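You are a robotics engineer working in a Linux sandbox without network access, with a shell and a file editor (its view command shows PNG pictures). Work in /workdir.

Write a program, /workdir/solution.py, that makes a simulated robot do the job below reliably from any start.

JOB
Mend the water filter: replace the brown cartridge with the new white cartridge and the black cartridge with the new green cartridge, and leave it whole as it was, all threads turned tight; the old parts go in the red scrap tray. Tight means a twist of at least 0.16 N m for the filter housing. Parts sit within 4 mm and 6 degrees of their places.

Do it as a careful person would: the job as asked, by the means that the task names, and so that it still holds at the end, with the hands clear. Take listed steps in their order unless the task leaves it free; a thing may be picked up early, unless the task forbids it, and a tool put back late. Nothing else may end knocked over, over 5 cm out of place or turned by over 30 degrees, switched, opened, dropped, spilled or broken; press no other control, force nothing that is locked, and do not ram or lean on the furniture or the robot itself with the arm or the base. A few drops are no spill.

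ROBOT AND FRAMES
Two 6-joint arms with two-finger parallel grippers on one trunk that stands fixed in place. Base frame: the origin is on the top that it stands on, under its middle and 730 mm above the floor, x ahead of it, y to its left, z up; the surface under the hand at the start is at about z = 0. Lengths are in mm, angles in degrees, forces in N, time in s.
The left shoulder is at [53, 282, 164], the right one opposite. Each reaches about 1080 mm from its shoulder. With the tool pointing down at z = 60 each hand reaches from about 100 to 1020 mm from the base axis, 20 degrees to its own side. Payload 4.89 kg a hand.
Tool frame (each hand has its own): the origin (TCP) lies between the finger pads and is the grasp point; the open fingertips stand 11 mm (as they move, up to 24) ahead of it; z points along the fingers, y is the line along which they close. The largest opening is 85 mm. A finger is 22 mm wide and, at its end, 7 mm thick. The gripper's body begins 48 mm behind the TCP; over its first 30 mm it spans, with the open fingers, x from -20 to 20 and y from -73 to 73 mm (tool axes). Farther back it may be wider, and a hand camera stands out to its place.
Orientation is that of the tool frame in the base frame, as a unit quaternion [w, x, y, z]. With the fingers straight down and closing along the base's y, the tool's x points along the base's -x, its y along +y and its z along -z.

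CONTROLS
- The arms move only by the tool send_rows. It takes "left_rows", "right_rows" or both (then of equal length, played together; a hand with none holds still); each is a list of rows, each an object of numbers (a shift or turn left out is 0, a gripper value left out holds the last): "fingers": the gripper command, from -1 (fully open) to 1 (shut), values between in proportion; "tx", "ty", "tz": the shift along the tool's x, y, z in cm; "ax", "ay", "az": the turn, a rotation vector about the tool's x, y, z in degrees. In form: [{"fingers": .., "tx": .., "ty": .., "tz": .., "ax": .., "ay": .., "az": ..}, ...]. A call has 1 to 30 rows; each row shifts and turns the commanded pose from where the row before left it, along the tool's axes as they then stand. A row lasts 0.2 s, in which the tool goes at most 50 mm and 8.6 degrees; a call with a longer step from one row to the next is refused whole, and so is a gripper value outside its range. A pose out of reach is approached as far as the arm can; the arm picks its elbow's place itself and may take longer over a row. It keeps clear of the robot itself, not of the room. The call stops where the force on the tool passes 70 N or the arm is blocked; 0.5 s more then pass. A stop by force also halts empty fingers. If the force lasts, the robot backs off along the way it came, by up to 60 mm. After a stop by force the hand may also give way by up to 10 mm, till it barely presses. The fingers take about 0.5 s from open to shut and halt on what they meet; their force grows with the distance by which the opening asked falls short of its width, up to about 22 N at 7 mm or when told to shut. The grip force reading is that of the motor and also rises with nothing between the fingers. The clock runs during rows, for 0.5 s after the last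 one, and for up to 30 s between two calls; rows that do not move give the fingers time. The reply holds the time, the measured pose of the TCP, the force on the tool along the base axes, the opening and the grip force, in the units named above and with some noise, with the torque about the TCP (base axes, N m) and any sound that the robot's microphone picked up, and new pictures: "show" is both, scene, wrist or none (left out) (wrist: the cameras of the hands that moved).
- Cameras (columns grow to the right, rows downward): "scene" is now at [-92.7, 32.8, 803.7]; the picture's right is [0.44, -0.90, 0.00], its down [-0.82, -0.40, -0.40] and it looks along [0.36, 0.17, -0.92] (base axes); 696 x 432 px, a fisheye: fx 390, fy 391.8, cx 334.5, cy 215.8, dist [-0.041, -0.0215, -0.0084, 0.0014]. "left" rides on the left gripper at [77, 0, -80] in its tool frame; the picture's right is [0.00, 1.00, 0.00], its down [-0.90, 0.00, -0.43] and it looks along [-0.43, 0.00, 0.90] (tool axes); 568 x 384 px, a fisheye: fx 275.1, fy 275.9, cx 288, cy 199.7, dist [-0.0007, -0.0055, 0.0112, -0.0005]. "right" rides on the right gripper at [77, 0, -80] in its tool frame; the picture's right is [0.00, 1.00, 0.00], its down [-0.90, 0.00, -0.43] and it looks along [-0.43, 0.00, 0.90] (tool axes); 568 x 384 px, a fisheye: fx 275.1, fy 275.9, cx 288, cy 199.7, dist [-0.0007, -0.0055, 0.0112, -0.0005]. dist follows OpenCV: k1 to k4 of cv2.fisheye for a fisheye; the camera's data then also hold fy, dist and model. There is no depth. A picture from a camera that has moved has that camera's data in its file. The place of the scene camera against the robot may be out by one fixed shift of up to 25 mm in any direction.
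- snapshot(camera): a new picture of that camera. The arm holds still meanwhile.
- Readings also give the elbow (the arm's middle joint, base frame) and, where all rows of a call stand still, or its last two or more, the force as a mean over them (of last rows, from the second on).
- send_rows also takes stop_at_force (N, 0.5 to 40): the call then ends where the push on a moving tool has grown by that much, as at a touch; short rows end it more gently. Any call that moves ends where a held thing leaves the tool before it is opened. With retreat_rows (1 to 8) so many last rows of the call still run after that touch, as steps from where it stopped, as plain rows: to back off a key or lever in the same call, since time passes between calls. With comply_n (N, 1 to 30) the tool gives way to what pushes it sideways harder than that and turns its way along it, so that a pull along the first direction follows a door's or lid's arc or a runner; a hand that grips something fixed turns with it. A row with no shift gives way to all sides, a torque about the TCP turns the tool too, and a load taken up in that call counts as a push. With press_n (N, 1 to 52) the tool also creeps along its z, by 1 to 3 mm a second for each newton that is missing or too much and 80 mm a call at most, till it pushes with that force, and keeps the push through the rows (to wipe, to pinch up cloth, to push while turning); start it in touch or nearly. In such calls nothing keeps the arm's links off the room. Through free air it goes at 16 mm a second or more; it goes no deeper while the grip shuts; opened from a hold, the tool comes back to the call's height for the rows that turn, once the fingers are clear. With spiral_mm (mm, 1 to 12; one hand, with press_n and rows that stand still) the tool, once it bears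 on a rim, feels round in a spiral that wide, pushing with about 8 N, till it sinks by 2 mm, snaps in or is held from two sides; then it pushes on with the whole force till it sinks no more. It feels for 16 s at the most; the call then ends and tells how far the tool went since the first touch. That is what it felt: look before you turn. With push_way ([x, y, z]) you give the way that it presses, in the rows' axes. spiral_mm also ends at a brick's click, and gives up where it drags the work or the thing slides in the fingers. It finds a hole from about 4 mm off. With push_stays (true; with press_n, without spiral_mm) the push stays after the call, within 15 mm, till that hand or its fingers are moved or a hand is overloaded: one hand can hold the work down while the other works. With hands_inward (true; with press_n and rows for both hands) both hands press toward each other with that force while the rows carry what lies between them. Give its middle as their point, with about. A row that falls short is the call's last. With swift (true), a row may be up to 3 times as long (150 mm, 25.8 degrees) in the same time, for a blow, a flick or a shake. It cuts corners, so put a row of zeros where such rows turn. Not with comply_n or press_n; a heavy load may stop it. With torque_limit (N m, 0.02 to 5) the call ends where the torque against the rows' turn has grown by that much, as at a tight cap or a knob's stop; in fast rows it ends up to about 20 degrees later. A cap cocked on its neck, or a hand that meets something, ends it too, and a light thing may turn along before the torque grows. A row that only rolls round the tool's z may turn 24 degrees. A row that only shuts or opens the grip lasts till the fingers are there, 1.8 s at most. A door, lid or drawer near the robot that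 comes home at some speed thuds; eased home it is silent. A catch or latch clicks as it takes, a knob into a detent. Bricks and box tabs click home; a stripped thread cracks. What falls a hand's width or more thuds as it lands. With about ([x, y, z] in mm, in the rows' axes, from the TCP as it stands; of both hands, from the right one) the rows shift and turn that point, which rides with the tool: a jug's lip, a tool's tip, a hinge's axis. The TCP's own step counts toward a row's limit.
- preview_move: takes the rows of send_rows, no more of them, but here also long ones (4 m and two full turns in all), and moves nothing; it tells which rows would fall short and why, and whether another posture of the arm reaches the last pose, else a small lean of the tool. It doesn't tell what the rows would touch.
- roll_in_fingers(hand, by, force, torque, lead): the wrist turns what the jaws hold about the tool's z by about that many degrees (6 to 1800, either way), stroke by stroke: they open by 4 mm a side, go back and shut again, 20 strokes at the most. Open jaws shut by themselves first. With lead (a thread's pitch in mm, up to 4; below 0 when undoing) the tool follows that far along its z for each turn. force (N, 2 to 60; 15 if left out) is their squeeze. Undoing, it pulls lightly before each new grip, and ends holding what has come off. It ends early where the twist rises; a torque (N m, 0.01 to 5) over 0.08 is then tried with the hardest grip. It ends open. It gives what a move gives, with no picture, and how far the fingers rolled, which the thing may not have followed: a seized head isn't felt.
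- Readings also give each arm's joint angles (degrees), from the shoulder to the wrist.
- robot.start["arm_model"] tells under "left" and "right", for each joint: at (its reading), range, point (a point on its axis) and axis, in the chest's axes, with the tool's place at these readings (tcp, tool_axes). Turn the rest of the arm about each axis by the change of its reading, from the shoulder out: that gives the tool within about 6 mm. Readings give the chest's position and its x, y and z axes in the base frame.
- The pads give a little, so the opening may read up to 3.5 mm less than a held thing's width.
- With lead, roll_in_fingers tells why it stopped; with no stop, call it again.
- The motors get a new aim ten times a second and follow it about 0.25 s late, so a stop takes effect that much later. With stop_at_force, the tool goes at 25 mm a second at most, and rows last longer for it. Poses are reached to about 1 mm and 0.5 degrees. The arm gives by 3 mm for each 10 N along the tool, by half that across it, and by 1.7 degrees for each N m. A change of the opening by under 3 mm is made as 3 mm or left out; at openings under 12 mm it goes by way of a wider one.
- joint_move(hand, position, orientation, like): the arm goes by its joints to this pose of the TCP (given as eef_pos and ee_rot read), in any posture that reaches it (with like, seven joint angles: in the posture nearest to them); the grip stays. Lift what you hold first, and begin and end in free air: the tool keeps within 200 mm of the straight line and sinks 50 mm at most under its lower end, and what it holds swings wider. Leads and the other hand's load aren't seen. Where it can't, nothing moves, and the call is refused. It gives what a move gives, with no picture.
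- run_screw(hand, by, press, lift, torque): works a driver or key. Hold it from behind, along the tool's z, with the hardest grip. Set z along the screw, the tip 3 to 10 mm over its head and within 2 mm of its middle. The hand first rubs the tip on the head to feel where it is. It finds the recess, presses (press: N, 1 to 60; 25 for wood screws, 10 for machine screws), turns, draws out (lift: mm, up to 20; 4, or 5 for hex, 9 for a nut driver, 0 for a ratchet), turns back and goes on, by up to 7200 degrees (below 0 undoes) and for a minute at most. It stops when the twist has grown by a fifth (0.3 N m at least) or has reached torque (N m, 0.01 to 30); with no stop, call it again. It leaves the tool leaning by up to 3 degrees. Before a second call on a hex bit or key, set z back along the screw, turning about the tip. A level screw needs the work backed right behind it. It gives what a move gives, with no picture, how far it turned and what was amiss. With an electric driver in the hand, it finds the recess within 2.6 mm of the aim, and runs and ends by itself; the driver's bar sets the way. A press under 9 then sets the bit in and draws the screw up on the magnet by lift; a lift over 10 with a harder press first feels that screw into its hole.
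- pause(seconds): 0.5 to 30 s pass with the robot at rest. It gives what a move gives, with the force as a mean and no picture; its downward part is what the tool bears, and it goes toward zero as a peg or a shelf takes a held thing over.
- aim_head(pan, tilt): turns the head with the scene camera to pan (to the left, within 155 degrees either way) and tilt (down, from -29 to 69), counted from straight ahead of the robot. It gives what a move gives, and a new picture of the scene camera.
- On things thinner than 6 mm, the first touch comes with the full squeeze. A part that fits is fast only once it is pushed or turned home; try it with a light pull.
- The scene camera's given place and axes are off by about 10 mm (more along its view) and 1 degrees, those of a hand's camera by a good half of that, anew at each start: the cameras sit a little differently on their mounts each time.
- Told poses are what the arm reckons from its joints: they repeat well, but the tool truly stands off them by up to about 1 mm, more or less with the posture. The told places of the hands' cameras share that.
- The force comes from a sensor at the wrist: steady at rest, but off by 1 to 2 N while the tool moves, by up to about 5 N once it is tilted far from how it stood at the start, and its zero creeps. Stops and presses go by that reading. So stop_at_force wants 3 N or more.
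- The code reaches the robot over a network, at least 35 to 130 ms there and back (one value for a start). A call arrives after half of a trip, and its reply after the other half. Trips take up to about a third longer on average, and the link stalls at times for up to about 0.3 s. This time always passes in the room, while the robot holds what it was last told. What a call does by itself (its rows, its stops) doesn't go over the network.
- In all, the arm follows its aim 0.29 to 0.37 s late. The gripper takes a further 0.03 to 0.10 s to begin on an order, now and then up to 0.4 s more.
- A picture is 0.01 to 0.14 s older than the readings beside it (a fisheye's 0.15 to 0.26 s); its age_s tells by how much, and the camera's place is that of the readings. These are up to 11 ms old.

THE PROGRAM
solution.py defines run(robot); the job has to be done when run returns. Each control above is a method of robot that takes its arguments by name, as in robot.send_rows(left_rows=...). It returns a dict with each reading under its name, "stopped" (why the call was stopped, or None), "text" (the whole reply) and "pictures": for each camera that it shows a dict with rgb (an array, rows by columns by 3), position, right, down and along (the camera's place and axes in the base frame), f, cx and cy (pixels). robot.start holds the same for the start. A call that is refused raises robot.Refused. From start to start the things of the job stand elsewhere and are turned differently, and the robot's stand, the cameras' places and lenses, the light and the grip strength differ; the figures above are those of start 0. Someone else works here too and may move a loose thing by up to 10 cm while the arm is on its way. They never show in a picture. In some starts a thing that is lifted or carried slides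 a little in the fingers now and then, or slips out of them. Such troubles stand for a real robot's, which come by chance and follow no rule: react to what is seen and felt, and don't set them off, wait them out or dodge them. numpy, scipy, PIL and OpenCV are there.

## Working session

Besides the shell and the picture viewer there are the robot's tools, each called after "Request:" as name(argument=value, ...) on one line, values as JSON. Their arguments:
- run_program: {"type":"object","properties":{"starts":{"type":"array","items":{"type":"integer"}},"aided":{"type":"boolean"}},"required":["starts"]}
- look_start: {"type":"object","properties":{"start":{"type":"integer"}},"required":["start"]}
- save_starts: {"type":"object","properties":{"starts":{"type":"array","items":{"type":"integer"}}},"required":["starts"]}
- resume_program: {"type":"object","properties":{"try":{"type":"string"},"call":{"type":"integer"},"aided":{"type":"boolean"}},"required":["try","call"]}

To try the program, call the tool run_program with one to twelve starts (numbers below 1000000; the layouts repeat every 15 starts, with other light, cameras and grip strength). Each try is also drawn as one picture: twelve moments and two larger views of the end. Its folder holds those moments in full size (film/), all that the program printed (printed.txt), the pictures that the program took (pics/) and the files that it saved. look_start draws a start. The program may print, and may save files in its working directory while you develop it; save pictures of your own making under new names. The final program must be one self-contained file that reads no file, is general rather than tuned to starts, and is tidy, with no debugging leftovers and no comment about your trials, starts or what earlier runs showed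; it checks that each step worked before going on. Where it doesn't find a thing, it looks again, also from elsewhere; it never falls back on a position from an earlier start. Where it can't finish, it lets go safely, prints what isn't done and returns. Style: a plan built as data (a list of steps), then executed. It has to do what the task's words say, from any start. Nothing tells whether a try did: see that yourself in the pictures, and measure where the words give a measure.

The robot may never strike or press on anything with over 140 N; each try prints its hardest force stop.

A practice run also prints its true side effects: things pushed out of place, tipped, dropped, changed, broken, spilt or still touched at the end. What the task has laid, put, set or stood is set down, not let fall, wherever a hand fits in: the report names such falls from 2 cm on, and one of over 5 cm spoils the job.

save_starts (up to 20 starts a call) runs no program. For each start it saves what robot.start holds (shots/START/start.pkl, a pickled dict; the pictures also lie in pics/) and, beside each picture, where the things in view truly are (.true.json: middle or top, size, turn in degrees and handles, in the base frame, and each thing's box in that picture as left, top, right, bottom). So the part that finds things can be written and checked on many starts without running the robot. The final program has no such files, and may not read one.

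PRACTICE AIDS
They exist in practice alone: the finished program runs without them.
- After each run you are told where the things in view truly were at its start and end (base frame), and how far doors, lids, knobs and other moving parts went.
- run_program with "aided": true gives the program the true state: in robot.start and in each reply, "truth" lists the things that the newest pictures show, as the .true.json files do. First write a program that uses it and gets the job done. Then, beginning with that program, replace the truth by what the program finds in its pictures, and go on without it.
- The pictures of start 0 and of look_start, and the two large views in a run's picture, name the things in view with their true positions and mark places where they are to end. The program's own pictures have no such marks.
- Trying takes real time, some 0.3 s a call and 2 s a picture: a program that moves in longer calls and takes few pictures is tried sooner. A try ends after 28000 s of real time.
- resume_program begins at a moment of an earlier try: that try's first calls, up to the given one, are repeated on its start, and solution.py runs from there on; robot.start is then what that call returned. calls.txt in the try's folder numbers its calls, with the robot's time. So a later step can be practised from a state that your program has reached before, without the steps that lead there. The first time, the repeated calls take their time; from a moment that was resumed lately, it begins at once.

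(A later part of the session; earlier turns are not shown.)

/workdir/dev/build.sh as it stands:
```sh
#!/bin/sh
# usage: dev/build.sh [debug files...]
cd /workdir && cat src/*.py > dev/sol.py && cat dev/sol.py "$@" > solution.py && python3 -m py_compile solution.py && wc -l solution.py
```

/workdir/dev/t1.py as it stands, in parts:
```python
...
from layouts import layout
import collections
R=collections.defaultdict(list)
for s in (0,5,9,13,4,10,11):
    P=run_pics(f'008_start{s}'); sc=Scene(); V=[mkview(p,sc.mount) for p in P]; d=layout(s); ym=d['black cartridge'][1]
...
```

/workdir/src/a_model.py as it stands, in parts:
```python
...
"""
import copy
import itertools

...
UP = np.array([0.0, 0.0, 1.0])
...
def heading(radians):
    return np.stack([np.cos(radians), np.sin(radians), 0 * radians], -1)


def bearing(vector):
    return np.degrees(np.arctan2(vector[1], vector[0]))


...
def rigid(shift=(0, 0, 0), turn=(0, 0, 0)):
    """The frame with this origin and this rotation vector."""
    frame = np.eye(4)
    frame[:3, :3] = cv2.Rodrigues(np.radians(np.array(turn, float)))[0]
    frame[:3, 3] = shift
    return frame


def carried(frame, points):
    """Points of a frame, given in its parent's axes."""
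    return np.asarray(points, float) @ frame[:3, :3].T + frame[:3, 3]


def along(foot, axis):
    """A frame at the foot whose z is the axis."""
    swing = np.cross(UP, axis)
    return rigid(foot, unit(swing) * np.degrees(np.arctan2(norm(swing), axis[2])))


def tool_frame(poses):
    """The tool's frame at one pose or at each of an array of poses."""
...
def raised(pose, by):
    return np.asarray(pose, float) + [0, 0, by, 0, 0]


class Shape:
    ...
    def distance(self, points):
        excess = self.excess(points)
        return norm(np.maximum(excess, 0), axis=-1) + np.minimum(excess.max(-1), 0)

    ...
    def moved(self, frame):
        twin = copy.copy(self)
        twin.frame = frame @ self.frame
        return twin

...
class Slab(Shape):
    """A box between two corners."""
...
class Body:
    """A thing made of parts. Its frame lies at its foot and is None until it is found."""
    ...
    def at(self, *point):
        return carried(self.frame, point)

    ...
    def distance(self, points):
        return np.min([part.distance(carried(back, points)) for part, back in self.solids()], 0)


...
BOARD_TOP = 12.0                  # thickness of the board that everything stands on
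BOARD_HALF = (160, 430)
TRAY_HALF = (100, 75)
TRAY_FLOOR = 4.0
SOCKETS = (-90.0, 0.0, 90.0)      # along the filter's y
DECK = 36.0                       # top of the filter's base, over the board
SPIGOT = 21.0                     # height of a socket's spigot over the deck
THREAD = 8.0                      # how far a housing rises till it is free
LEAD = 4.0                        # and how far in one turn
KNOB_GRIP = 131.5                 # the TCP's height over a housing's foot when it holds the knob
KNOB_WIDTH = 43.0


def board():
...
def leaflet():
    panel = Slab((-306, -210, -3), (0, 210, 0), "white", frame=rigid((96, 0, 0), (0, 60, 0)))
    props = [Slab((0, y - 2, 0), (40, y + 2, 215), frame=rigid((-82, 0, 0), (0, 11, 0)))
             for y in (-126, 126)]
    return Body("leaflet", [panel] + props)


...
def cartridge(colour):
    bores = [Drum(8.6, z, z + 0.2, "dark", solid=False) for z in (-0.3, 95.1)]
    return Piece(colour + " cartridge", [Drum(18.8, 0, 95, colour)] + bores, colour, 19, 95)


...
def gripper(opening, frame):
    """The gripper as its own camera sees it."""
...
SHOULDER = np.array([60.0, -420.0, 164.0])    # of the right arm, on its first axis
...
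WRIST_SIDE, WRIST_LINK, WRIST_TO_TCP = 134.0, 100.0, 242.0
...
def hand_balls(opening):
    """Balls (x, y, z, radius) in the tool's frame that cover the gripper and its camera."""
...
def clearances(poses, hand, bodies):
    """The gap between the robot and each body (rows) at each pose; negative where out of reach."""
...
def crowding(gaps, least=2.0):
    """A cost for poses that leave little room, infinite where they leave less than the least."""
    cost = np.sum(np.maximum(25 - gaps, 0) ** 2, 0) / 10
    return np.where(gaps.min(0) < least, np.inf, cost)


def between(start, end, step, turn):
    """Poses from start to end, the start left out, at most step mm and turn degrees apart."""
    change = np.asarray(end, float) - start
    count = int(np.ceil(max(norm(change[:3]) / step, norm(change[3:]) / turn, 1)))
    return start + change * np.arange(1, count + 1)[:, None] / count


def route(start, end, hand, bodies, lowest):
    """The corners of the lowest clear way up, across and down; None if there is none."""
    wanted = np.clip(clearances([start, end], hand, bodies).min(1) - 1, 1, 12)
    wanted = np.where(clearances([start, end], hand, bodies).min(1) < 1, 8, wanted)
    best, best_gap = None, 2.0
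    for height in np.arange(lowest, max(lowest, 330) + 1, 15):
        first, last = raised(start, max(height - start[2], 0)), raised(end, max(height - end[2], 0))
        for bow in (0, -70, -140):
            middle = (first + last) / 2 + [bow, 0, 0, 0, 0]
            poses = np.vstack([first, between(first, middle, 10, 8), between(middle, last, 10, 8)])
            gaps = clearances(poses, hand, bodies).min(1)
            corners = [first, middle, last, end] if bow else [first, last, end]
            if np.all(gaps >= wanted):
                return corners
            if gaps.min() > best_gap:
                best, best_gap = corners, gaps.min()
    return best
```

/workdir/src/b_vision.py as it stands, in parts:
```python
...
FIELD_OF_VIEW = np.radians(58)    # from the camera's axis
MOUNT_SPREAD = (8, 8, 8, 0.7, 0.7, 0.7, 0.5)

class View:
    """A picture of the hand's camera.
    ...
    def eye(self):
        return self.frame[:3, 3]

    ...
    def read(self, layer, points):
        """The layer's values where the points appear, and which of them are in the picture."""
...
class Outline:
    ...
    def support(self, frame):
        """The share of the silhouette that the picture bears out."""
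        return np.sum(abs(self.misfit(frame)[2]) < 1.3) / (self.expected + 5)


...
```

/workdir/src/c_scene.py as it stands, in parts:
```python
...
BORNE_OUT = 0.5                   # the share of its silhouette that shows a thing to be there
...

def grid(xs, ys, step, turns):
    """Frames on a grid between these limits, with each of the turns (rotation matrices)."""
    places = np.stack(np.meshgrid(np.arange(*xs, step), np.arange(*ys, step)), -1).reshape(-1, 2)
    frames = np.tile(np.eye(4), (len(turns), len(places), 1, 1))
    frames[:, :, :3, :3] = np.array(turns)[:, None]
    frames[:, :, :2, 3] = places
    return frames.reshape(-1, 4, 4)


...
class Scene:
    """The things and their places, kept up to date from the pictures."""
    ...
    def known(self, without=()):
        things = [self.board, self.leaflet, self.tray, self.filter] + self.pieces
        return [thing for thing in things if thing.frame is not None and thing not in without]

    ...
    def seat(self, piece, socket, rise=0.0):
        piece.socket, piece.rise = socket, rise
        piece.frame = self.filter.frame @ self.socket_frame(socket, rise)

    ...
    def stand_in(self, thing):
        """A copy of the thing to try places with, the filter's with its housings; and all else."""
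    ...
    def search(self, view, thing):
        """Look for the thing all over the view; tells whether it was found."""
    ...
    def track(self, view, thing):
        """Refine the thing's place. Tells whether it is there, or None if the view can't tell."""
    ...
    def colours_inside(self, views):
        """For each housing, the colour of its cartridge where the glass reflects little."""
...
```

```bash
cd /workdir && sed -i 's/^MOUNT_SPREAD = (8, 8, 8,/MOUNT_SPREAD = (7, 7, 14,/' src/b_vision.py && sed -i 's/^KNOB_GRIP = 131.5 /KNOB_GRIP = 132.5 /' src/a_model.py && cat > src/d_arm.py <<'E'


# ---------------------------------------------------------------------------------------------
# Moving
# ---------------------------------------------------------------------------------------------

WIDEST = 85.0
ROWS_PER_CALL = 30


class Unfinished(Exception):
    """The job cannot go on."""


class Setback(Exception):
    """A move went wrong, but the step can be tried anew."""


def told_frame(reply, side):
    w, x, y, z = reply[side + "_ee_rot"]
    frame = rigid(reply[side + "_eef_pos"])
    frame[:3, :3] = Rotation.from_quat([x, y, z, w]).as_matrix()
    return frame


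def pose_of(frame):
    pitch = np.degrees(np.arctan2(frame[2, 0], -frame[2, 2]))
    return np.r_[frame[:3, 3], bearing(frame[:3, 1]) - 90, pitch]


def steps(start, frames):
    """The shift and the turn, in the tool's axes, from each frame to the next."""
    changes = inv(np.r_[[start], frames[:-1]]) @ frames
    return changes[:, :3, 3], Rotation.from_matrix(changes[:, :3, :3]).as_rotvec(degrees=True)


def rows_through(start, frames):
    shifts, turns = steps(start, frames)
    return [dict(zip(("tx", "ty", "tz", "ax", "ay", "az"), row))
            for row in np.c_[shifts / 10, turns].round(5).tolist()]


class Arm:
    """The right arm. Pose is where it is meant to be; aim is the frame that its rows start from."""

    def __init__(self, robot):
        self.robot, self.reply = robot, robot.start
        self.aim = self.frame
        self.pose = pose_of(self.aim)

    @property
    def frame(self):
        return told_frame(self.reply, "right")

    @property
    def opening(self):
        return self.reply["right_gripper_width"]

    @property
    def force(self):
        return np.array(self.reply["right_force"])

    @property
    def twist(self):
        """The torque against a clockwise turn of the hand."""
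        return self.reply["right_wrist_torque"][2]

    def send(self, rows, **options):
        self.reply = self.robot.send_rows(right_rows=rows, **options)

    def rest(self, **options):
        self.send([{}] * 2, **options)

    def picture(self):
        self.rest(show="wrist")
        return self.reply["pictures"]["right"]

    def open(self, width):
        self.send([{"fingers": 1 - 2 * min(width, WIDEST) / WIDEST}])

    def shut(self):
        self.send([{"fingers": 1}])

    def follow(self, poses, **options):
        """Go through the poses, one to a row; tells whether the hand got to the last."""
        for first in range(0, len(poses), ROWS_PER_CALL):
            part = poses[first:first + ROWS_PER_CALL]
            frames = tool_frame(part)
            self.send(rows_through(self.aim, frames), **options)
            if self.reply["stopped"] or norm(self.frame[:3, 3] - part[-1, :3]) > 8:
                self.locate(np.vstack([self.pose, part]))
                return False
            self.pose, self.aim = part[-1], frames[-1]
        return True

    def locate(self, path):
        """Find where on the path the hand has stopped."""
        poses = np.vstack([path[:1]] + [between(a, b, 0.25, 0.25) for a, b in zip(path, path[1:])])
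        offsets = inv(self.frame) @ tool_frame(poses)
        errors = norm(offsets[:, :3, 3], axis=1) + 40 * norm(offsets[:, :3, :3] - np.eye(3), axis=(1, 2))
        self.pose = poses[errors.argmin()].copy()
        self.aim = tool_frame(self.pose)
        if errors.min() > 4:
            self.aim = self.frame
            self.pose[:3] = self.aim[:3, 3]

    def move(self, pose, step=30, turn=7.5, **options):
        return self.follow(between(self.pose, pose, step, turn), **options)

    def settle(self, pose):
        """Go to a pose close by, and work off what the hand stands beside it."""
        self.move(pose, step=10)
        for _ in range(3):
            (shift,), (turn,) = steps(self.frame, tool_frame([pose]))
            if norm(shift) < 0.35 and norm(turn) < 0.25:
                return
            self.aim = self.frame
            self.move(pose)

    def turn(self, by, step, lead=0.0, **options):
        """Turn the upright hand anticlockwise, rising by the lead for each full turn."""
        return self.move(self.pose + [0, 0, lead * by / 360, by, 0], turn=step, **options)

    def raise_left(self):
        """Lift the left hand high over its side of the table; returns the room that it takes."""
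        start = told_frame(self.reply, "left")
        swing = min(3.0, self.reply["left_joint angles"][0])
        goal = carried(rigid(SHOULDER * [1, -1, 0], -swing * UP), (377, -WRIST_SIDE, 630))
        rows = rows_through(start, tool_frame(between(pose_of(start), np.r_[goal, 0, 0], 35, 7.5)))
        for first in range(0, len(rows), ROWS_PER_CALL):
            self.reply = self.robot.send_rows(left_rows=rows[first:first + ROWS_PER_CALL])
        place = self.reply["left_eef_pos"]
        if place[2] < 550:
            raise Unfinished("the left hand is in the way")
        return Body("left hand", [Slab((-110, -80, -20), (60, 160, 400))], rigid(place))
E
cat > src/e_job.py <<'E'


# ---------------------------------------------------------------------------------------------
# The work
# ---------------------------------------------------------------------------------------------

# Poses that overlook the table and keep the upper arm upright, away from whatever stands near it.
LOOKOUTS = np.array([(400, -60, 430, 0, 15), (390, -280, 400, 0, 10), (390, 100, 400, 0, 10),
                     (380, -100, 380, 0, -5), (420, -150, 380, 90, 0), (400, 0, 380, -80, 0)], float)
YAWS = np.arange(-135, 181, 15.0)
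PITCHES = (0, 15, -15, 30, -30, 45, -45)
STROKE = (-110.0, 170.0)          # the yaws between which the hand turns a housing
HOVER = 55.0                      # height over a grasp from which the hand looks at it
SLACK = 20.0                      # how much wider than a thing the fingers open
TOUCH = 4.0                       # force at which a lowering hand stops
TIGHT = 0.23                      # N m to which a housing is tightened
TRIES = 4


class Worker:
    """Looks, picks up and sets down, with an eye on everything that stands around."""

    def __init__(self, robot):
        self.arm, self.scene = Arm(robot), Scene()
        self.fixtures = []
        self.held, self.in_hand, self.width = None, None, None

    # -- room

    def obstacles(self, *without):
        return self.scene.known((self.held, *without)) + self.fixtures

    def balls(self):
        """Balls in the tool's frame that cover the hand and what it holds."""
        balls = hand_balls(self.arm.opening)
        if self.held is None:
            return balls
        load = self.held.balls()
        return np.vstack([balls, np.c_[carried(self.in_hand, load[:, :3]), load[:, 3]]])

    def cramping(self, poses, opening, *without):
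        """The cost of coming down to each of the poses with the fingers this far open."""
        gaps = [clearances(raised(poses, rise), hand_balls(opening), self.obstacles(*without))
                for rise in (0, 40, 110)]
        return crowding(np.min(gaps, 0)) + abs(poses[:, 3] - self.arm.pose[3]) / 100

    def check(self, arrived=True):
        """After a move: the hand still holds its load and was not stopped."""
        if self.held is not None and not arrived:
            self.arm.rest()
        if self.held is not None and abs(self.arm.opening - self.width) > 6:
            self.held.lost, piece, self.held = True, self.held, None
            raise Setback(f"the {piece.name} slipped out of the fingers")
        if not arrived:
            raise Setback("the hand was stopped on its way")

    def travel(self, pose):
        corners = route(self.arm.pose, pose, self.balls(), self.obstacles())
        if corners is None:
            raise Setback("there is no clear way for the hand")
        step = 35 if self.held is None else 20
        self.check(self.arm.follow(np.vstack(
            [between(a, b, step, 7.5) for a, b in zip([self.arm.pose] + corners, corners)])))

    # -- looking

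    def view(self):
        """A picture; from it, how the hand's load sits in the fingers."""
        picture = self.arm.picture()
        tool = self.arm.frame
        view = View(picture, gripper(self.arm.opening, tool), self.scene.mount)
        self.check()
        if self.held is not None:
            self.held.frame = tool @ self.in_hand
            if not self.scene.track_held(view, self.held, tool):
                raise Setback(f"the {self.held.name} does not show in the fingers")
            self.in_hand = inv(tool) @ self.held.frame
        return view

    def look(self):
        view = self.view()
        self.scene.review(view, self.held)
        return view

    def find(self, *things):
        """Look from one place after another till none of the things is lost."""
        for pose in itertools.chain(LOOKOUTS, raised(LOOKOUTS, -90)):
            if not any(thing.lost for thing in things):
                return
            if np.isfinite(self.cramping(pose[None], self.arm.opening)[0]):
                self.travel(pose)
                view = self.view()
                for thing in things:
                    if thing.lost:
                        self.scene.search(view, thing)
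        missing = [thing.name for thing in things if thing.lost]
        if missing:
            raise Unfinished("not to be seen: " + ", ".join(missing))

    # -- choosing poses

    def grasps(self, piece):
        """The poses at which the fingers could close on the piece, and how wide it is there."""
        is_housing = piece in self.scene.housings
        if piece.lean < 20:
            point = piece.at(0, 0, KNOB_GRIP if is_housing else piece.length - 16)
            turns = itertools.product(YAWS, (0,) if is_housing else PITCHES)
            return np.array([(*point, *turn) for turn in turns]), KNOB_WIDTH if is_housing else 2 * piece.radius
        point = piece.middle + UP * max(28 - piece.radius, 0)
        turns = itertools.product(bearing(piece.axis) + 180 * np.arange(-1, 3), PITCHES)
        return np.array([(*point, *turn) for turn in turns]), 2 * piece.radius

    @staticmethod
    def placements(in_hand, feet, yaws):
        """The poses that stand a load upright with its foot at each of the places, at each yaw."""
        axis = in_hand[:3, 2]
        poses = np.array([(*foot, yaw, np.degrees(np.arctan2(axis[0], -axis[2])))
                          for foot in feet for yaw in yaws])
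        poses[:, :3] -= tool_frame(poses)[:, :3, :3] @ in_hand[:3, 3]
        return poses

    def best_placement(self, piece, in_hand, width, goal):
        """The least cost of setting the piece down at the goal, and the spot and yaw for it."""
        poses = self.placements(in_hand, carried(goal.support.frame, goal.spots), YAWS)
        costs = self.cramping(poses, width + SLACK, piece) + np.repeat(goal.costs, len(YAWS))
        best = costs.argmin()
        return costs[best], goal.spots[best // len(YAWS)], poses[best, 3]

    def best_grasp(self, piece, goal):
        """The grasp that leaves the most room, both for taking the piece and for setting it down."""
        poses, width = self.grasps(piece)
        costs = self.cramping(poses, width + SLACK, piece) + (poses[:, 4] / 15) ** 2
        best, least, placing = None, np.inf, {}
        for k in np.argsort(costs):
            if costs[k] >= least:
                break
            in_hand = inv(tool_frame(poses[k])) @ piece.frame
            slant = round(np.degrees(np.arctan2(in_hand[0, 2], -in_hand[2, 2])))
            if slant not in placing:
                placing[slant] = self.best_placement(piece, in_hand, width, goal)[0]
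            if costs[k] + placing[slant] < least:
                best, least = poses[k], costs[k] + placing[slant]
        if best is None:
            raise Unfinished(f"there is no room to take the {piece.name} and set it down")
        return best, width

    # -- picking up and setting down

    def approach(self, piece, pose, width):
        """Bring the open fingers round the piece, following it as the pictures show it."""
        offset = pose - np.r_[piece.middle, 0, 0]
        planned = piece.middle
        self.arm.open(width + SLACK)
        self.travel(raised(pose, HOVER))
        for rise in (HOVER, 0):
            if not self.scene.confirm(self.look(), piece) or norm(piece.middle - planned) > 10:
                raise Setback(f"the {piece.name} is not where it was")
            pose = offset + np.r_[piece.middle, 0, 0]
            self.arm.settle(raised(pose, rise))
            if rise:
                self.check(self.arm.move(pose, step=6, stop_at_force=TOUCH))

    def grip(self, piece, width):
        self.arm.shut()
        if abs(self.arm.opening - width) > 5:
            raise Setback(f"the fingers did not close on the {piece.name}")
        self.held, self.width = piece, self.arm.opening
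        self.in_hand = inv(self.arm.frame) @ piece.frame

    def release(self):
        if self.held is not None:
            self.held.frame, self.held = self.arm.frame @ self.in_hand, None
        self.arm.open(max(self.width or 0, self.arm.opening) + SLACK)

    def lift(self, piece):
        """Raise the piece clear of what it stands on, and see that it came along."""
        rise = 25 + self.scene.sheathed(piece, piece.socket)
        piece.socket = None
        self.check(self.arm.move(raised(self.arm.pose, rise), step=8))
        self.look()

    def set_down(self, piece, goal):
        """Lower the piece at the goal till it bears, and let go only if it is right down."""
        cost, spot, yaw = self.best_placement(piece, self.in_hand, self.width, goal)
        if not np.isfinite(cost):
            raise Unfinished(f"there is no room to set the {piece.name} down")

        def pose(rise):
            return raised(self.placements(self.in_hand, [goal.support.at(*spot)], [yaw])[0], rise)

        hover = 20 + self.scene.sheathed(piece, goal.socket)
        self.travel(pose(hover))
        for rise in sorted({hover, min(hover, 20 + SPIGOT) if piece not in self.scene.housings else 16}, reverse=True):
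            self.check(self.arm.move(pose(rise), step=6, stop_at_force=TOUCH))
            self.look()
            if goal.support.lost or norm((pose(rise) - self.arm.pose)[:2]) > 12:
                raise Setback(f"the {piece.name} is not over its place")
            self.arm.settle(pose(rise))
        if self.arm.move(pose(5), step=3, stop_at_force=TOUCH):
            self.arm.move(pose(-5), step=1, stop_at_force=TOUCH)
        self.check()
        if abs(self.arm.frame[2, 3] - pose(0)[2]) > 3:
            self.check(self.arm.move(pose(hover), step=8))
            raise Setback(f"the {piece.name} did not go right down")
        self.release()
        piece.frame = rigid(goal.support.at(*spot))
        if goal.socket is not None:
            self.scene.seat(piece, goal.socket, spot[2] - DECK)
        self.check(self.arm.move(raised(self.arm.pose, HOVER), step=12))

    def back_off(self):
        """With an empty hand, open the fingers and rise clear of what is near them."""
        if self.held is None:
            self.release()
            self.arm.move(raised(self.arm.pose, np.clip(230 - self.arm.pose[2], 0, HOVER)), step=12)

    def persist(self, action):
        """Do the action, and after a setback do it anew."""
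        for _ in range(TRIES):
            try:
                return action()
            except Setback as setback:
                reason = str(setback)
                print("Trying again:", reason)
                self.back_off()
        raise Unfinished(reason)

    def bring(self, piece, make_goal):
        """Take the piece from wherever it is and stand it at the goal."""
        def action():
            self.find(*self.scene.missing())
            goal = make_goal(piece)
            if self.held is None:
                pose, width = self.best_grasp(piece, goal)
                self.approach(piece, pose, width)
                self.grip(piece, width)
                self.lift(piece)
            self.set_down(piece, goal)
            if not self.scene.confirm(self.look(), piece):
                raise Setback(f"the {piece.name} does not stand where it was put")

        self.persist(action)


class Job(Worker):
    """The steps of the plan."""

    def __init__(self, robot):
        super().__init__(robot)
        self.sockets = {}

    def housing_of(self, colour):
        return self.scene.housings[self.sockets[colour]]

    def clear_left_arm(self):
        self.fixtures.append(self.arm.raise_left())
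        self.arm.move(LOOKOUTS[0])

    def views_around_filter(self):
        views = []
        for yaw in (-90, 0, 90, 175):
            poses = np.array([(*(self.scene.filter.middle[:2] - back * heading(np.radians(yaw))[:2]), 240, yaw, 0)
                              for back in (70, 35, 0)])
            costs = self.cramping(poses, self.arm.opening) + [0, 5, 10]
            if np.isfinite(costs.min()):
                self.travel(poses[costs.argmin()])
                views.append(self.view())
        return views

    def survey(self):
        """Find everything, calibrate the camera, and see which cartridge sits in which socket."""
        scene = self.scene

        def calibrate():
            scene.filter.lost = True
            self.find(scene.filter, scene.leaflet)
            views = self.views_around_filter()
            if not scene.calibrate(views):
                raise Setback("the views of the filter do not agree")
            return views

        colours = scene.colours_inside(self.persist(calibrate))
        red, green, blue = colours.T
        self.sockets = {"brown": int(np.argmax(green - blue)), "black": int(np.argmin(red))}
        if self.sockets["brown"] == self.sockets["black"] or max(green - blue) < 6:
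            raise Unfinished("the old cartridges cannot be told apart")
        for old, new in SWAPS:
            scene.cartridges[old], scene.cartridges[new] = cartridge(old), cartridge(new)
            scene.seat(scene.cartridges[old], self.sockets[old])
        scene.leaflet.lost = True
        self.persist(lambda: self.find(*scene.missing()))

    def take_knob(self, piece, yaw):
        """Close the fingers on a housing's knob, coming from above or from the last stroke."""
        if norm(self.arm.pose[:3] - piece.at(0, 0, KNOB_GRIP)) > 8:
            self.find(*self.scene.missing())
            self.approach(piece, np.r_[piece.at(0, 0, KNOB_GRIP), yaw, 0], KNOB_WIDTH)
        else:
            self.check(self.arm.turn(yaw - self.arm.pose[3], 20))
            if not self.scene.confirm(self.look(), piece):
                raise Setback(f"the {piece.name} is not where it was")
            self.arm.settle(np.r_[piece.at(0, 0, KNOB_GRIP), yaw, 0])
        self.grip(piece, KNOB_WIDTH)

    def unscrew(self, colour):
        """Undo the housing stroke by stroke till a light pull lifts it, and lift it off."""
        piece = self.housing_of(colour)

        def action():
            for _ in range(8):
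                self.take_knob(piece, STROKE[0])
                self.check(self.arm.turn(STROKE[1] - STROKE[0], 15, LEAD))
                if (self.arm.frame @ self.in_hand)[2, 3] - self.scene.filter.at(0, 0, DECK)[2] > THREAD + 0.5:
                    if self.pulls_free():
                        return
                self.release()
            raise Unfinished(f"the {piece.name} does not come off")

        self.persist(action)

    def pulls_free(self):
        start = self.arm.pose
        self.arm.rest()
        load = self.arm.force[2]
        if self.arm.move(raised(start, 8), step=1, stop_at_force=3):
            self.arm.rest()
            if load - self.arm.force[2] < 2.5:
                return True
        self.check()
        self.arm.move(start, step=1)
        return False

    def park(self, colour):
        piece = self.housing_of(colour)
        self.lift(piece)
        self.bring(piece, self.scene.on_board)

    def scrap(self, colour):
        self.bring(self.scene.cartridges[colour], self.scene.in_tray)

    def fit_new(self, new, old):
        self.bring(self.scene.cartridges[new], lambda piece: self.scene.on_socket(self.sockets[old], 0))

    def cover(self, colour):
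        self.bring(self.housing_of(colour), lambda piece: self.scene.on_socket(self.sockets[colour], THREAD))

    def tighten(self, colour):
        """Screw the housing down, slowly over the last part, till the twist is reached."""
        piece = self.housing_of(colour)

        def action():
            for _ in range(8):
                self.take_knob(piece, STROKE[1])
                slack = self.arm.twist
                stroke = STROKE[1] - STROKE[0]
                quick = np.clip((piece.rise - 1) / LEAD * 360, 0, stroke)
                if not quick or self.arm.turn(-quick, 12, LEAD, torque_limit=0.1):
                    self.arm.turn(quick - stroke, 3, LEAD, torque_limit=0.1)
                self.check()
                while self.arm.pose[3] > STROKE[0] + 2 and self.steady_twist() - slack < TIGHT:
                    self.check(self.arm.turn(-2, 2, LEAD))
                twist = self.steady_twist() - slack
                self.release()
                if twist > TIGHT - 0.03:
                    return
            raise Unfinished(f"the {piece.name} does not become tight")

        self.persist(action)
        self.scene.confirm(self.look(), piece)
        self.back_off()
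        if piece.rise > 2:
            raise Unfinished(f"the {piece.name} is jammed before it is right down")

    def steady_twist(self):
        self.arm.rest()
        return self.arm.twist

    def withdraw(self):
        self.persist(lambda: self.travel(LOOKOUTS[0]))

    def let_go_safely(self):
        """Lower a load till it bears, open the fingers and rise."""
        if self.held is not None:
            self.arm.move(raised(self.arm.pose, 30 - self.arm.pose[2]), step=4, stop_at_force=TOUCH)
        self.release()
        self.arm.move(raised(self.arm.pose, max(300 - self.arm.pose[2], 0)), step=15)


SWAPS = [("brown", "white"), ("black", "green")]

PLAN = [("move the left arm out of the way", Job.clear_left_arm),
        ("survey the table", Job.survey)]
for _old, _new in SWAPS:
    PLAN += [(f"unscrew the housing of the {_old} cartridge", Job.unscrew, _old),
             ("stand that housing on the board", Job.park, _old),
             (f"put the {_old} cartridge in the scrap tray", Job.scrap, _old),
             (f"fit the {_new} cartridge", Job.fit_new, _new, _old),
             (f"put the housing over the {_new} cartridge", Job.cover, _old),
             (f"tighten the housing of the {_new} cartridge", Job.tighten, _old)]
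PLAN += [("take the hand clear", Job.withdraw)]


def run(robot):
    job = Job(robot)
    for done, (title, step, *arguments) in enumerate(PLAN):
        try:
            step(job, *arguments)
        except (Unfinished, Setback, robot.Refused) as trouble:
            print(f"Could not {title}: {trouble}.")
            print("Not done: " + "; ".join(entry[0] for entry in PLAN[done:]) + ".")
            job.let_go_safely()
            return
    print("The filter is mended.")
E
cat >> src/c_scene.py <<'E'

    def missing(self):
        return [thing for thing in [self.filter, self.leaflet, self.tray, self.board] + self.pieces
                if thing.lost and getattr(thing, "socket", None) is None]

    def review(self, view, held):
        """Follow up whatever the view shows to have been moved."""
        loose = [piece for piece in self.pieces if piece.socket is None and piece is not held]
        for thing in [self.filter, self.tray, self.leaflet] + loose:
            if thing.frame is not None and self.track(view, thing) is False:
                self.search(view, thing)

    def confirm(self, view, piece):
        """Measure the piece by itself; tells whether it is there."""
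        body, others = self.stand_in(piece)
        spreads = self.spreads if piece.socket is None else (3, 3, 4, 0, 0, 0)
        if fit(view, body, others, spreads).support(body.frame) < BORNE_OUT:
            piece.lost = True
            return False
        self.move(piece, body.frame)
        if piece.socket is not None:
            piece.rise = carried(inv(self.filter.frame), piece.at(0, 0, 0))[2] - DECK
        return True

    def track_held(self, view, piece, tool):
        """Measure how the piece sits between the fingers; tells whether it shows there."""
        body, others = self.stand_in(piece)
        outline = fit(view, body, others, (5, 1, 5, 0.5, 5, 0.5), (16, 8, 4, 2.5), tool[:3, :3])
        if outline.support(body.frame) < BORNE_OUT:
            return False
        self.move(piece, body.frame)
        return True

    def sheathed(self, piece, socket):
        """How far the piece must rise from the socket to come clear of what is inside it."""
        if socket is None:
            return 0
        return CARTRIDGE_LENGTH - THREAD if piece in self.housings else SPIGOT

    def free_spots(self, piece, support, half, height, step, near):
        """A goal made of the spots on the support that leave the piece the most room."""
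        reach = np.array(half) - piece.radius - 14
        spots = np.array([(x, y, height) for x in reach[0] * np.linspace(-1, 1, 1 + int(2 * reach[0] / step))
                          for y in reach[1] * np.linspace(-1, 1, 1 + int(2 * reach[1] / step))])
        places = carried(support.frame, spots)
        gaps = np.min([thing.distance(places + UP * z) for z in (20, 60, 110)
                       for thing in self.known([piece, support, self.board])], 0) - piece.radius
        edge = (reach - abs(spots[:, :2])).min(1)
        costs = (np.maximum(70 - gaps, 0) ** 2 / 60 + np.maximum(25 - edge, 0) / 5
                 + norm(places[:, :2] - near[:2], axis=1) / 25)
        best = [k for k in np.argsort(costs)[:24] if gaps[k] > 10]
        if not best:
            raise Unfinished(f"there is no free spot for the {piece.name}")
        return Goal(support, spots[best], costs[best], None)

    def on_board(self, piece):
        return self.free_spots(piece, self.board, np.array(BOARD_HALF) - 20, BOARD_TOP, 25, piece.middle)

    def in_tray(self, piece):
        return self.free_spots(piece, self.tray, TRAY_HALF, TRAY_FLOOR, 25, piece.middle)

    def on_socket(self, socket, rise):
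        return Goal(self.filter, np.array([(0, SOCKETS[socket], DECK + rise)]), np.zeros(1), socket)
E
python3 - <<'E'
s=open('/workdir/src/c_scene.py').read()
s=s.replace('''def grid(xs''','''# Where a piece may be stood: on what, at which spots of it and at what cost, and on which socket.
Goal = collections.namedtuple("Goal", "support spots costs socket")


def grid(xs''',1)
open('/workdir/src/c_scene.py','w').write(s)
s=open('/workdir/src/a_model.py').read()
s=s.replace("import copy\n","import collections\nimport copy\n")
s=s.replace("KNOB_WIDTH = 43.0\n","KNOB_WIDTH = 43.0\nCARTRIDGE_LENGTH = 95.0\n")
a=s.index("def route(")
s=s[:a]+'''def route(start, end, hand, bodies):
    """The corners of the lowest clear way up, across and down; None if there is none."""
    at_ends = clearances([start, end], hand, bodies).min(1)
    wanted = np.where(at_ends < 1, 8, np.clip(at_ends - 1, 1, 14))
    best, best_gap = None, 2.0
    for height in np.arange(min(start[2], end[2]), 400, 15):
        first, last = raised(start, max(height - start[2], 0)), raised(end, max(height - end[2], 0))
        for bow in (0, -70, -140):
            middle = (first + last) / 2 + [bow, 0, 0, 0, 0]
            poses = np.vstack([first, between(first, middle, 10, 8), between(middle, last, 10, 8)])
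            gaps = clearances(poses, hand, bodies).min(1)
            corners = [first, middle, last, end] if bow else [first, last, end]
            if np.all(gaps >= wanted):
                return corners
            if gaps.min() > best_gap:
                best, best_gap = corners, gaps.min()
    return best
'''
s=s.replace("np.arange(min(start[2], end[2]), 400, 15)","min(start[2], end[2]) + np.arange(0, 300, 15)")
open('/workdir/src/a_model.py','w').write(s)
E
cat > dev/debug.py <<'E'


# ---- debugging (not part of the final program)
import time as _time, traceback as _tb
np.set_printoptions(suppress=True, precision=1, linewidth=220)
_LOG = open("log.txt", "w", buffering=1)
_S = {"calls": 0, "depth": 0}
def _log(*a): print("  " * _S["depth"] + " ".join(str(x) for x in a), file=_LOG)
def _short(a):
    if isinstance(a, Body): return a.name
    if isinstance(a, np.ndarray): return str(a) if a.size < 8 else "[..]"
    if isinstance(a, (float, np.floating)): return "%.1f" % a
    if isinstance(a, tuple) and not isinstance(a, Goal): return "(" + ", ".join(map(_short, a)) + ")"
    return str(a) if isinstance(a, (str, int, bool, np.bool_, type(None))) else type(a).__name__
def _wrap(cls, name, after=False):
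    f = getattr(cls, name)
    def g(self, *a, **k):
        if not after: _log(name.upper(), *map(_short, a))
        _S["depth"] += 1; t = _time.process_time()
        try: r = f(self, *a, **k)
        except Exception as e:
            _S["depth"] -= 1; _log("!!", name, type(e).__name__, e); raise
        _S["depth"] -= 1
        if after: _log(name, *map(_short, a), "->", _short(r), "cpu %.1f" % (_time.process_time() - t))
        return r
    setattr(cls, name, g)
for _n in ("travel", "find", "approach", "grip", "release", "lift", "set_down", "back_off", "bring"): _wrap(Worker, _n)
for _n in ("best_grasp",): _wrap(Worker, _n, True)
for _n in ("take_knob", "pulls_free", "let_go_safely"): _wrap(Job, _n)
for _n in ("search", "calibrate"): _wrap(Scene, _n, True)
_send = Arm.send
def _dsend(self, rows, **o):
    _send(self, rows, **o); r = self.reply; _S["reply"] = r
    ex = [x for x in r["text"].split("\n") if not x.startswith(("left_", "right_", "chest", "head pan", "clock")) and "joints allow" not in x and x != r["stopped"]]
    if r["pictures"]: _S["pic"] = _S.get("pic", 0) + 1
    _log("> t%.1f" % r["clock"], len(rows), o or "", pose_of(self.frame), "F", self.force, "T %.3f" % self.twist, "w", self.opening, (r["stopped"] or "")[:110], ex or "")
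Arm.send = _dsend
def _err(thing):
    names = {"filter": "water filter base", "scrap tray": "red scrap tray", "leaflet": "filter leaflet"}
    n = "filter housing" if thing.name.startswith("housing") else names.get(thing.name, thing.name)
    T = [t for t in _S.get("reply", {}).get("truth") or [] if t["name"] == n and "centre" in t]
    if not T: return ""
    m = thing.at(0, 21, 63) if thing.name == "filter" else thing.middle
    t = min(T, key=lambda t: norm(m - t["centre"]))
    return "err %s tilt %s" % ((m - t["centre"])[:3 if isinstance(thing, Piece) else 2], t["tilt"]) + (" yaw %s" % t["yaw"] if thing.name == "filter" else "")
_fit = fit
def fit(view, body, *a, **k):
    o = _fit(view, body, *a, **k); _S["fit"] = "n%d s%.2f" % (o.expected, o.support(body.frame)); return o
def _seen(name):
    f = getattr(Scene, name)
    def g(self, view, thing, *a):
        was = thing.middle; _S["fit"] = ""; r = f(self, view, thing, *a)
        if name != "track" or r is False or (r and (thing is self.filter or norm(thing.middle - was) > 6)):
            _log(name, thing.name, r, _S["fit"], thing.middle, "d", thing.middle - was, _err(thing), "lean %.1f rise %.1f" % (thing.lean, thing.rise) if isinstance(thing, Piece) else "yaw %.1f" % bearing(thing.frame[:3, 0]))
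        return r
    setattr(Scene, name, g)
for _n in ("track", "confirm", "track_held"): _seen(_n)
def _step(title, f):
    def g(job, *a):
        _log("=====", title, "t", job.arm.reply["clock"], "cpu %.0f" % _time.process_time()); _S["job"] = job
        r = f(job, *a)
        if f.__name__ == "survey": _log("mount", job.scene.mount.round(2).tolist(), job.sockets, [(t.name, t.middle) for t in job.scene.known()])
        return r
    return g
PLAN = [(t, _step(t, f), *a) for t, f, *a in PLAN]
_run = run
def run(robot):
    try: _run(robot)
    except Exception: _log(_tb.format_exc()); raise
    _log("END cpu %.0f" % _time.process_time())
E
dev/build.sh dev/debug.py
```

```text
1438 solution.py
```

Request:
run_program(starts=[0], aided=true)

```text
start 0: the program ran to its end; ended at 178 s after 94 calls; force stops 0; side effects: purifier leaflet is still touched; picture: runs/009_start0/film.png
truly, at the start (base frame, mm): white cartridge middle [592.0, -331.0, 60.0], turned -174.0 degrees; green cartridge middle [461.0, -173.0, 60.0], turned -120.0 degrees; pink cartridge middle [475.0, 125.0, 96.0], turned 90.0 degrees; filter housing middle [475.0, -55.0, 111.0], turned 90.0 degrees; filter housing middle [475.0, 35.0, 111.0], turned 90.0 degrees; filter housing middle [475.0, 125.0, 111.0], turned 90.0 degrees; brown cartridge middle [475.0, -55.0, 96.0], turned 90.0 degrees; black cartridge middle [475.0, 35.0, 96.0], turned 90.0 degrees; purifier scrap top [475.0, 370.0, 16.0], turned 90.0 degrees; red scrap tray middle [475.0, 370.0, 30.0], turned 90.0 degrees; water filter base middle [475.0, 56.0, 75.0], turned 90.0 degrees; grey board middle [475.0, 55.0, 10.0], turned 90.0 degrees
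truly, at the end (base frame, mm): white cartridge middle [592.0, -331.0, 60.0], turned -174.0 degrees; green cartridge middle [461.0, -173.0, 60.0], turned -120.0 degrees; pink cartridge middle [475.0, 125.0, 96.0], turned 90.0 degrees; filter housing middle [544.0, -261.0, 75.0], turned -154.0 degrees; filter housing middle [475.0, 35.0, 111.0], turned 90.0 degrees; filter housing middle [475.0, 125.0, 111.0], turned 90.0 degrees; brown cartridge middle [461.0, 356.0, 64.0], turned 90.0 degrees; black cartridge middle [475.0, 35.0, 96.0], turned 90.0 degrees; purifier scrap top [475.0, 370.0, 16.0], turned 90.0 degrees; red scrap tray middle [475.0, 370.0, 30.0], turned 90.0 degrees; water filter base middle [475.0, 56.0, 75.0], turned 90.0 degrees; filter leaflet middle [192.0, 130.0, 133.0], turned 88.0 degrees; grey board middle [475.0, 55.0, 10.0], turned 90.0 degrees
Could not fit the white cartridge: there is no room to take the white cartridge and set it down.
Not done: fit the white cartridge; put the housing over the white cartridge; tighten the housing of the white cartridge; unscrew the housing of the black cartridge; stand that housing on the board; put the black cartridge in the scrap tray; fit the green cartridge; put the housing over the green cartridge; tighten the housing of the green cartridge; take the hand clear.
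```

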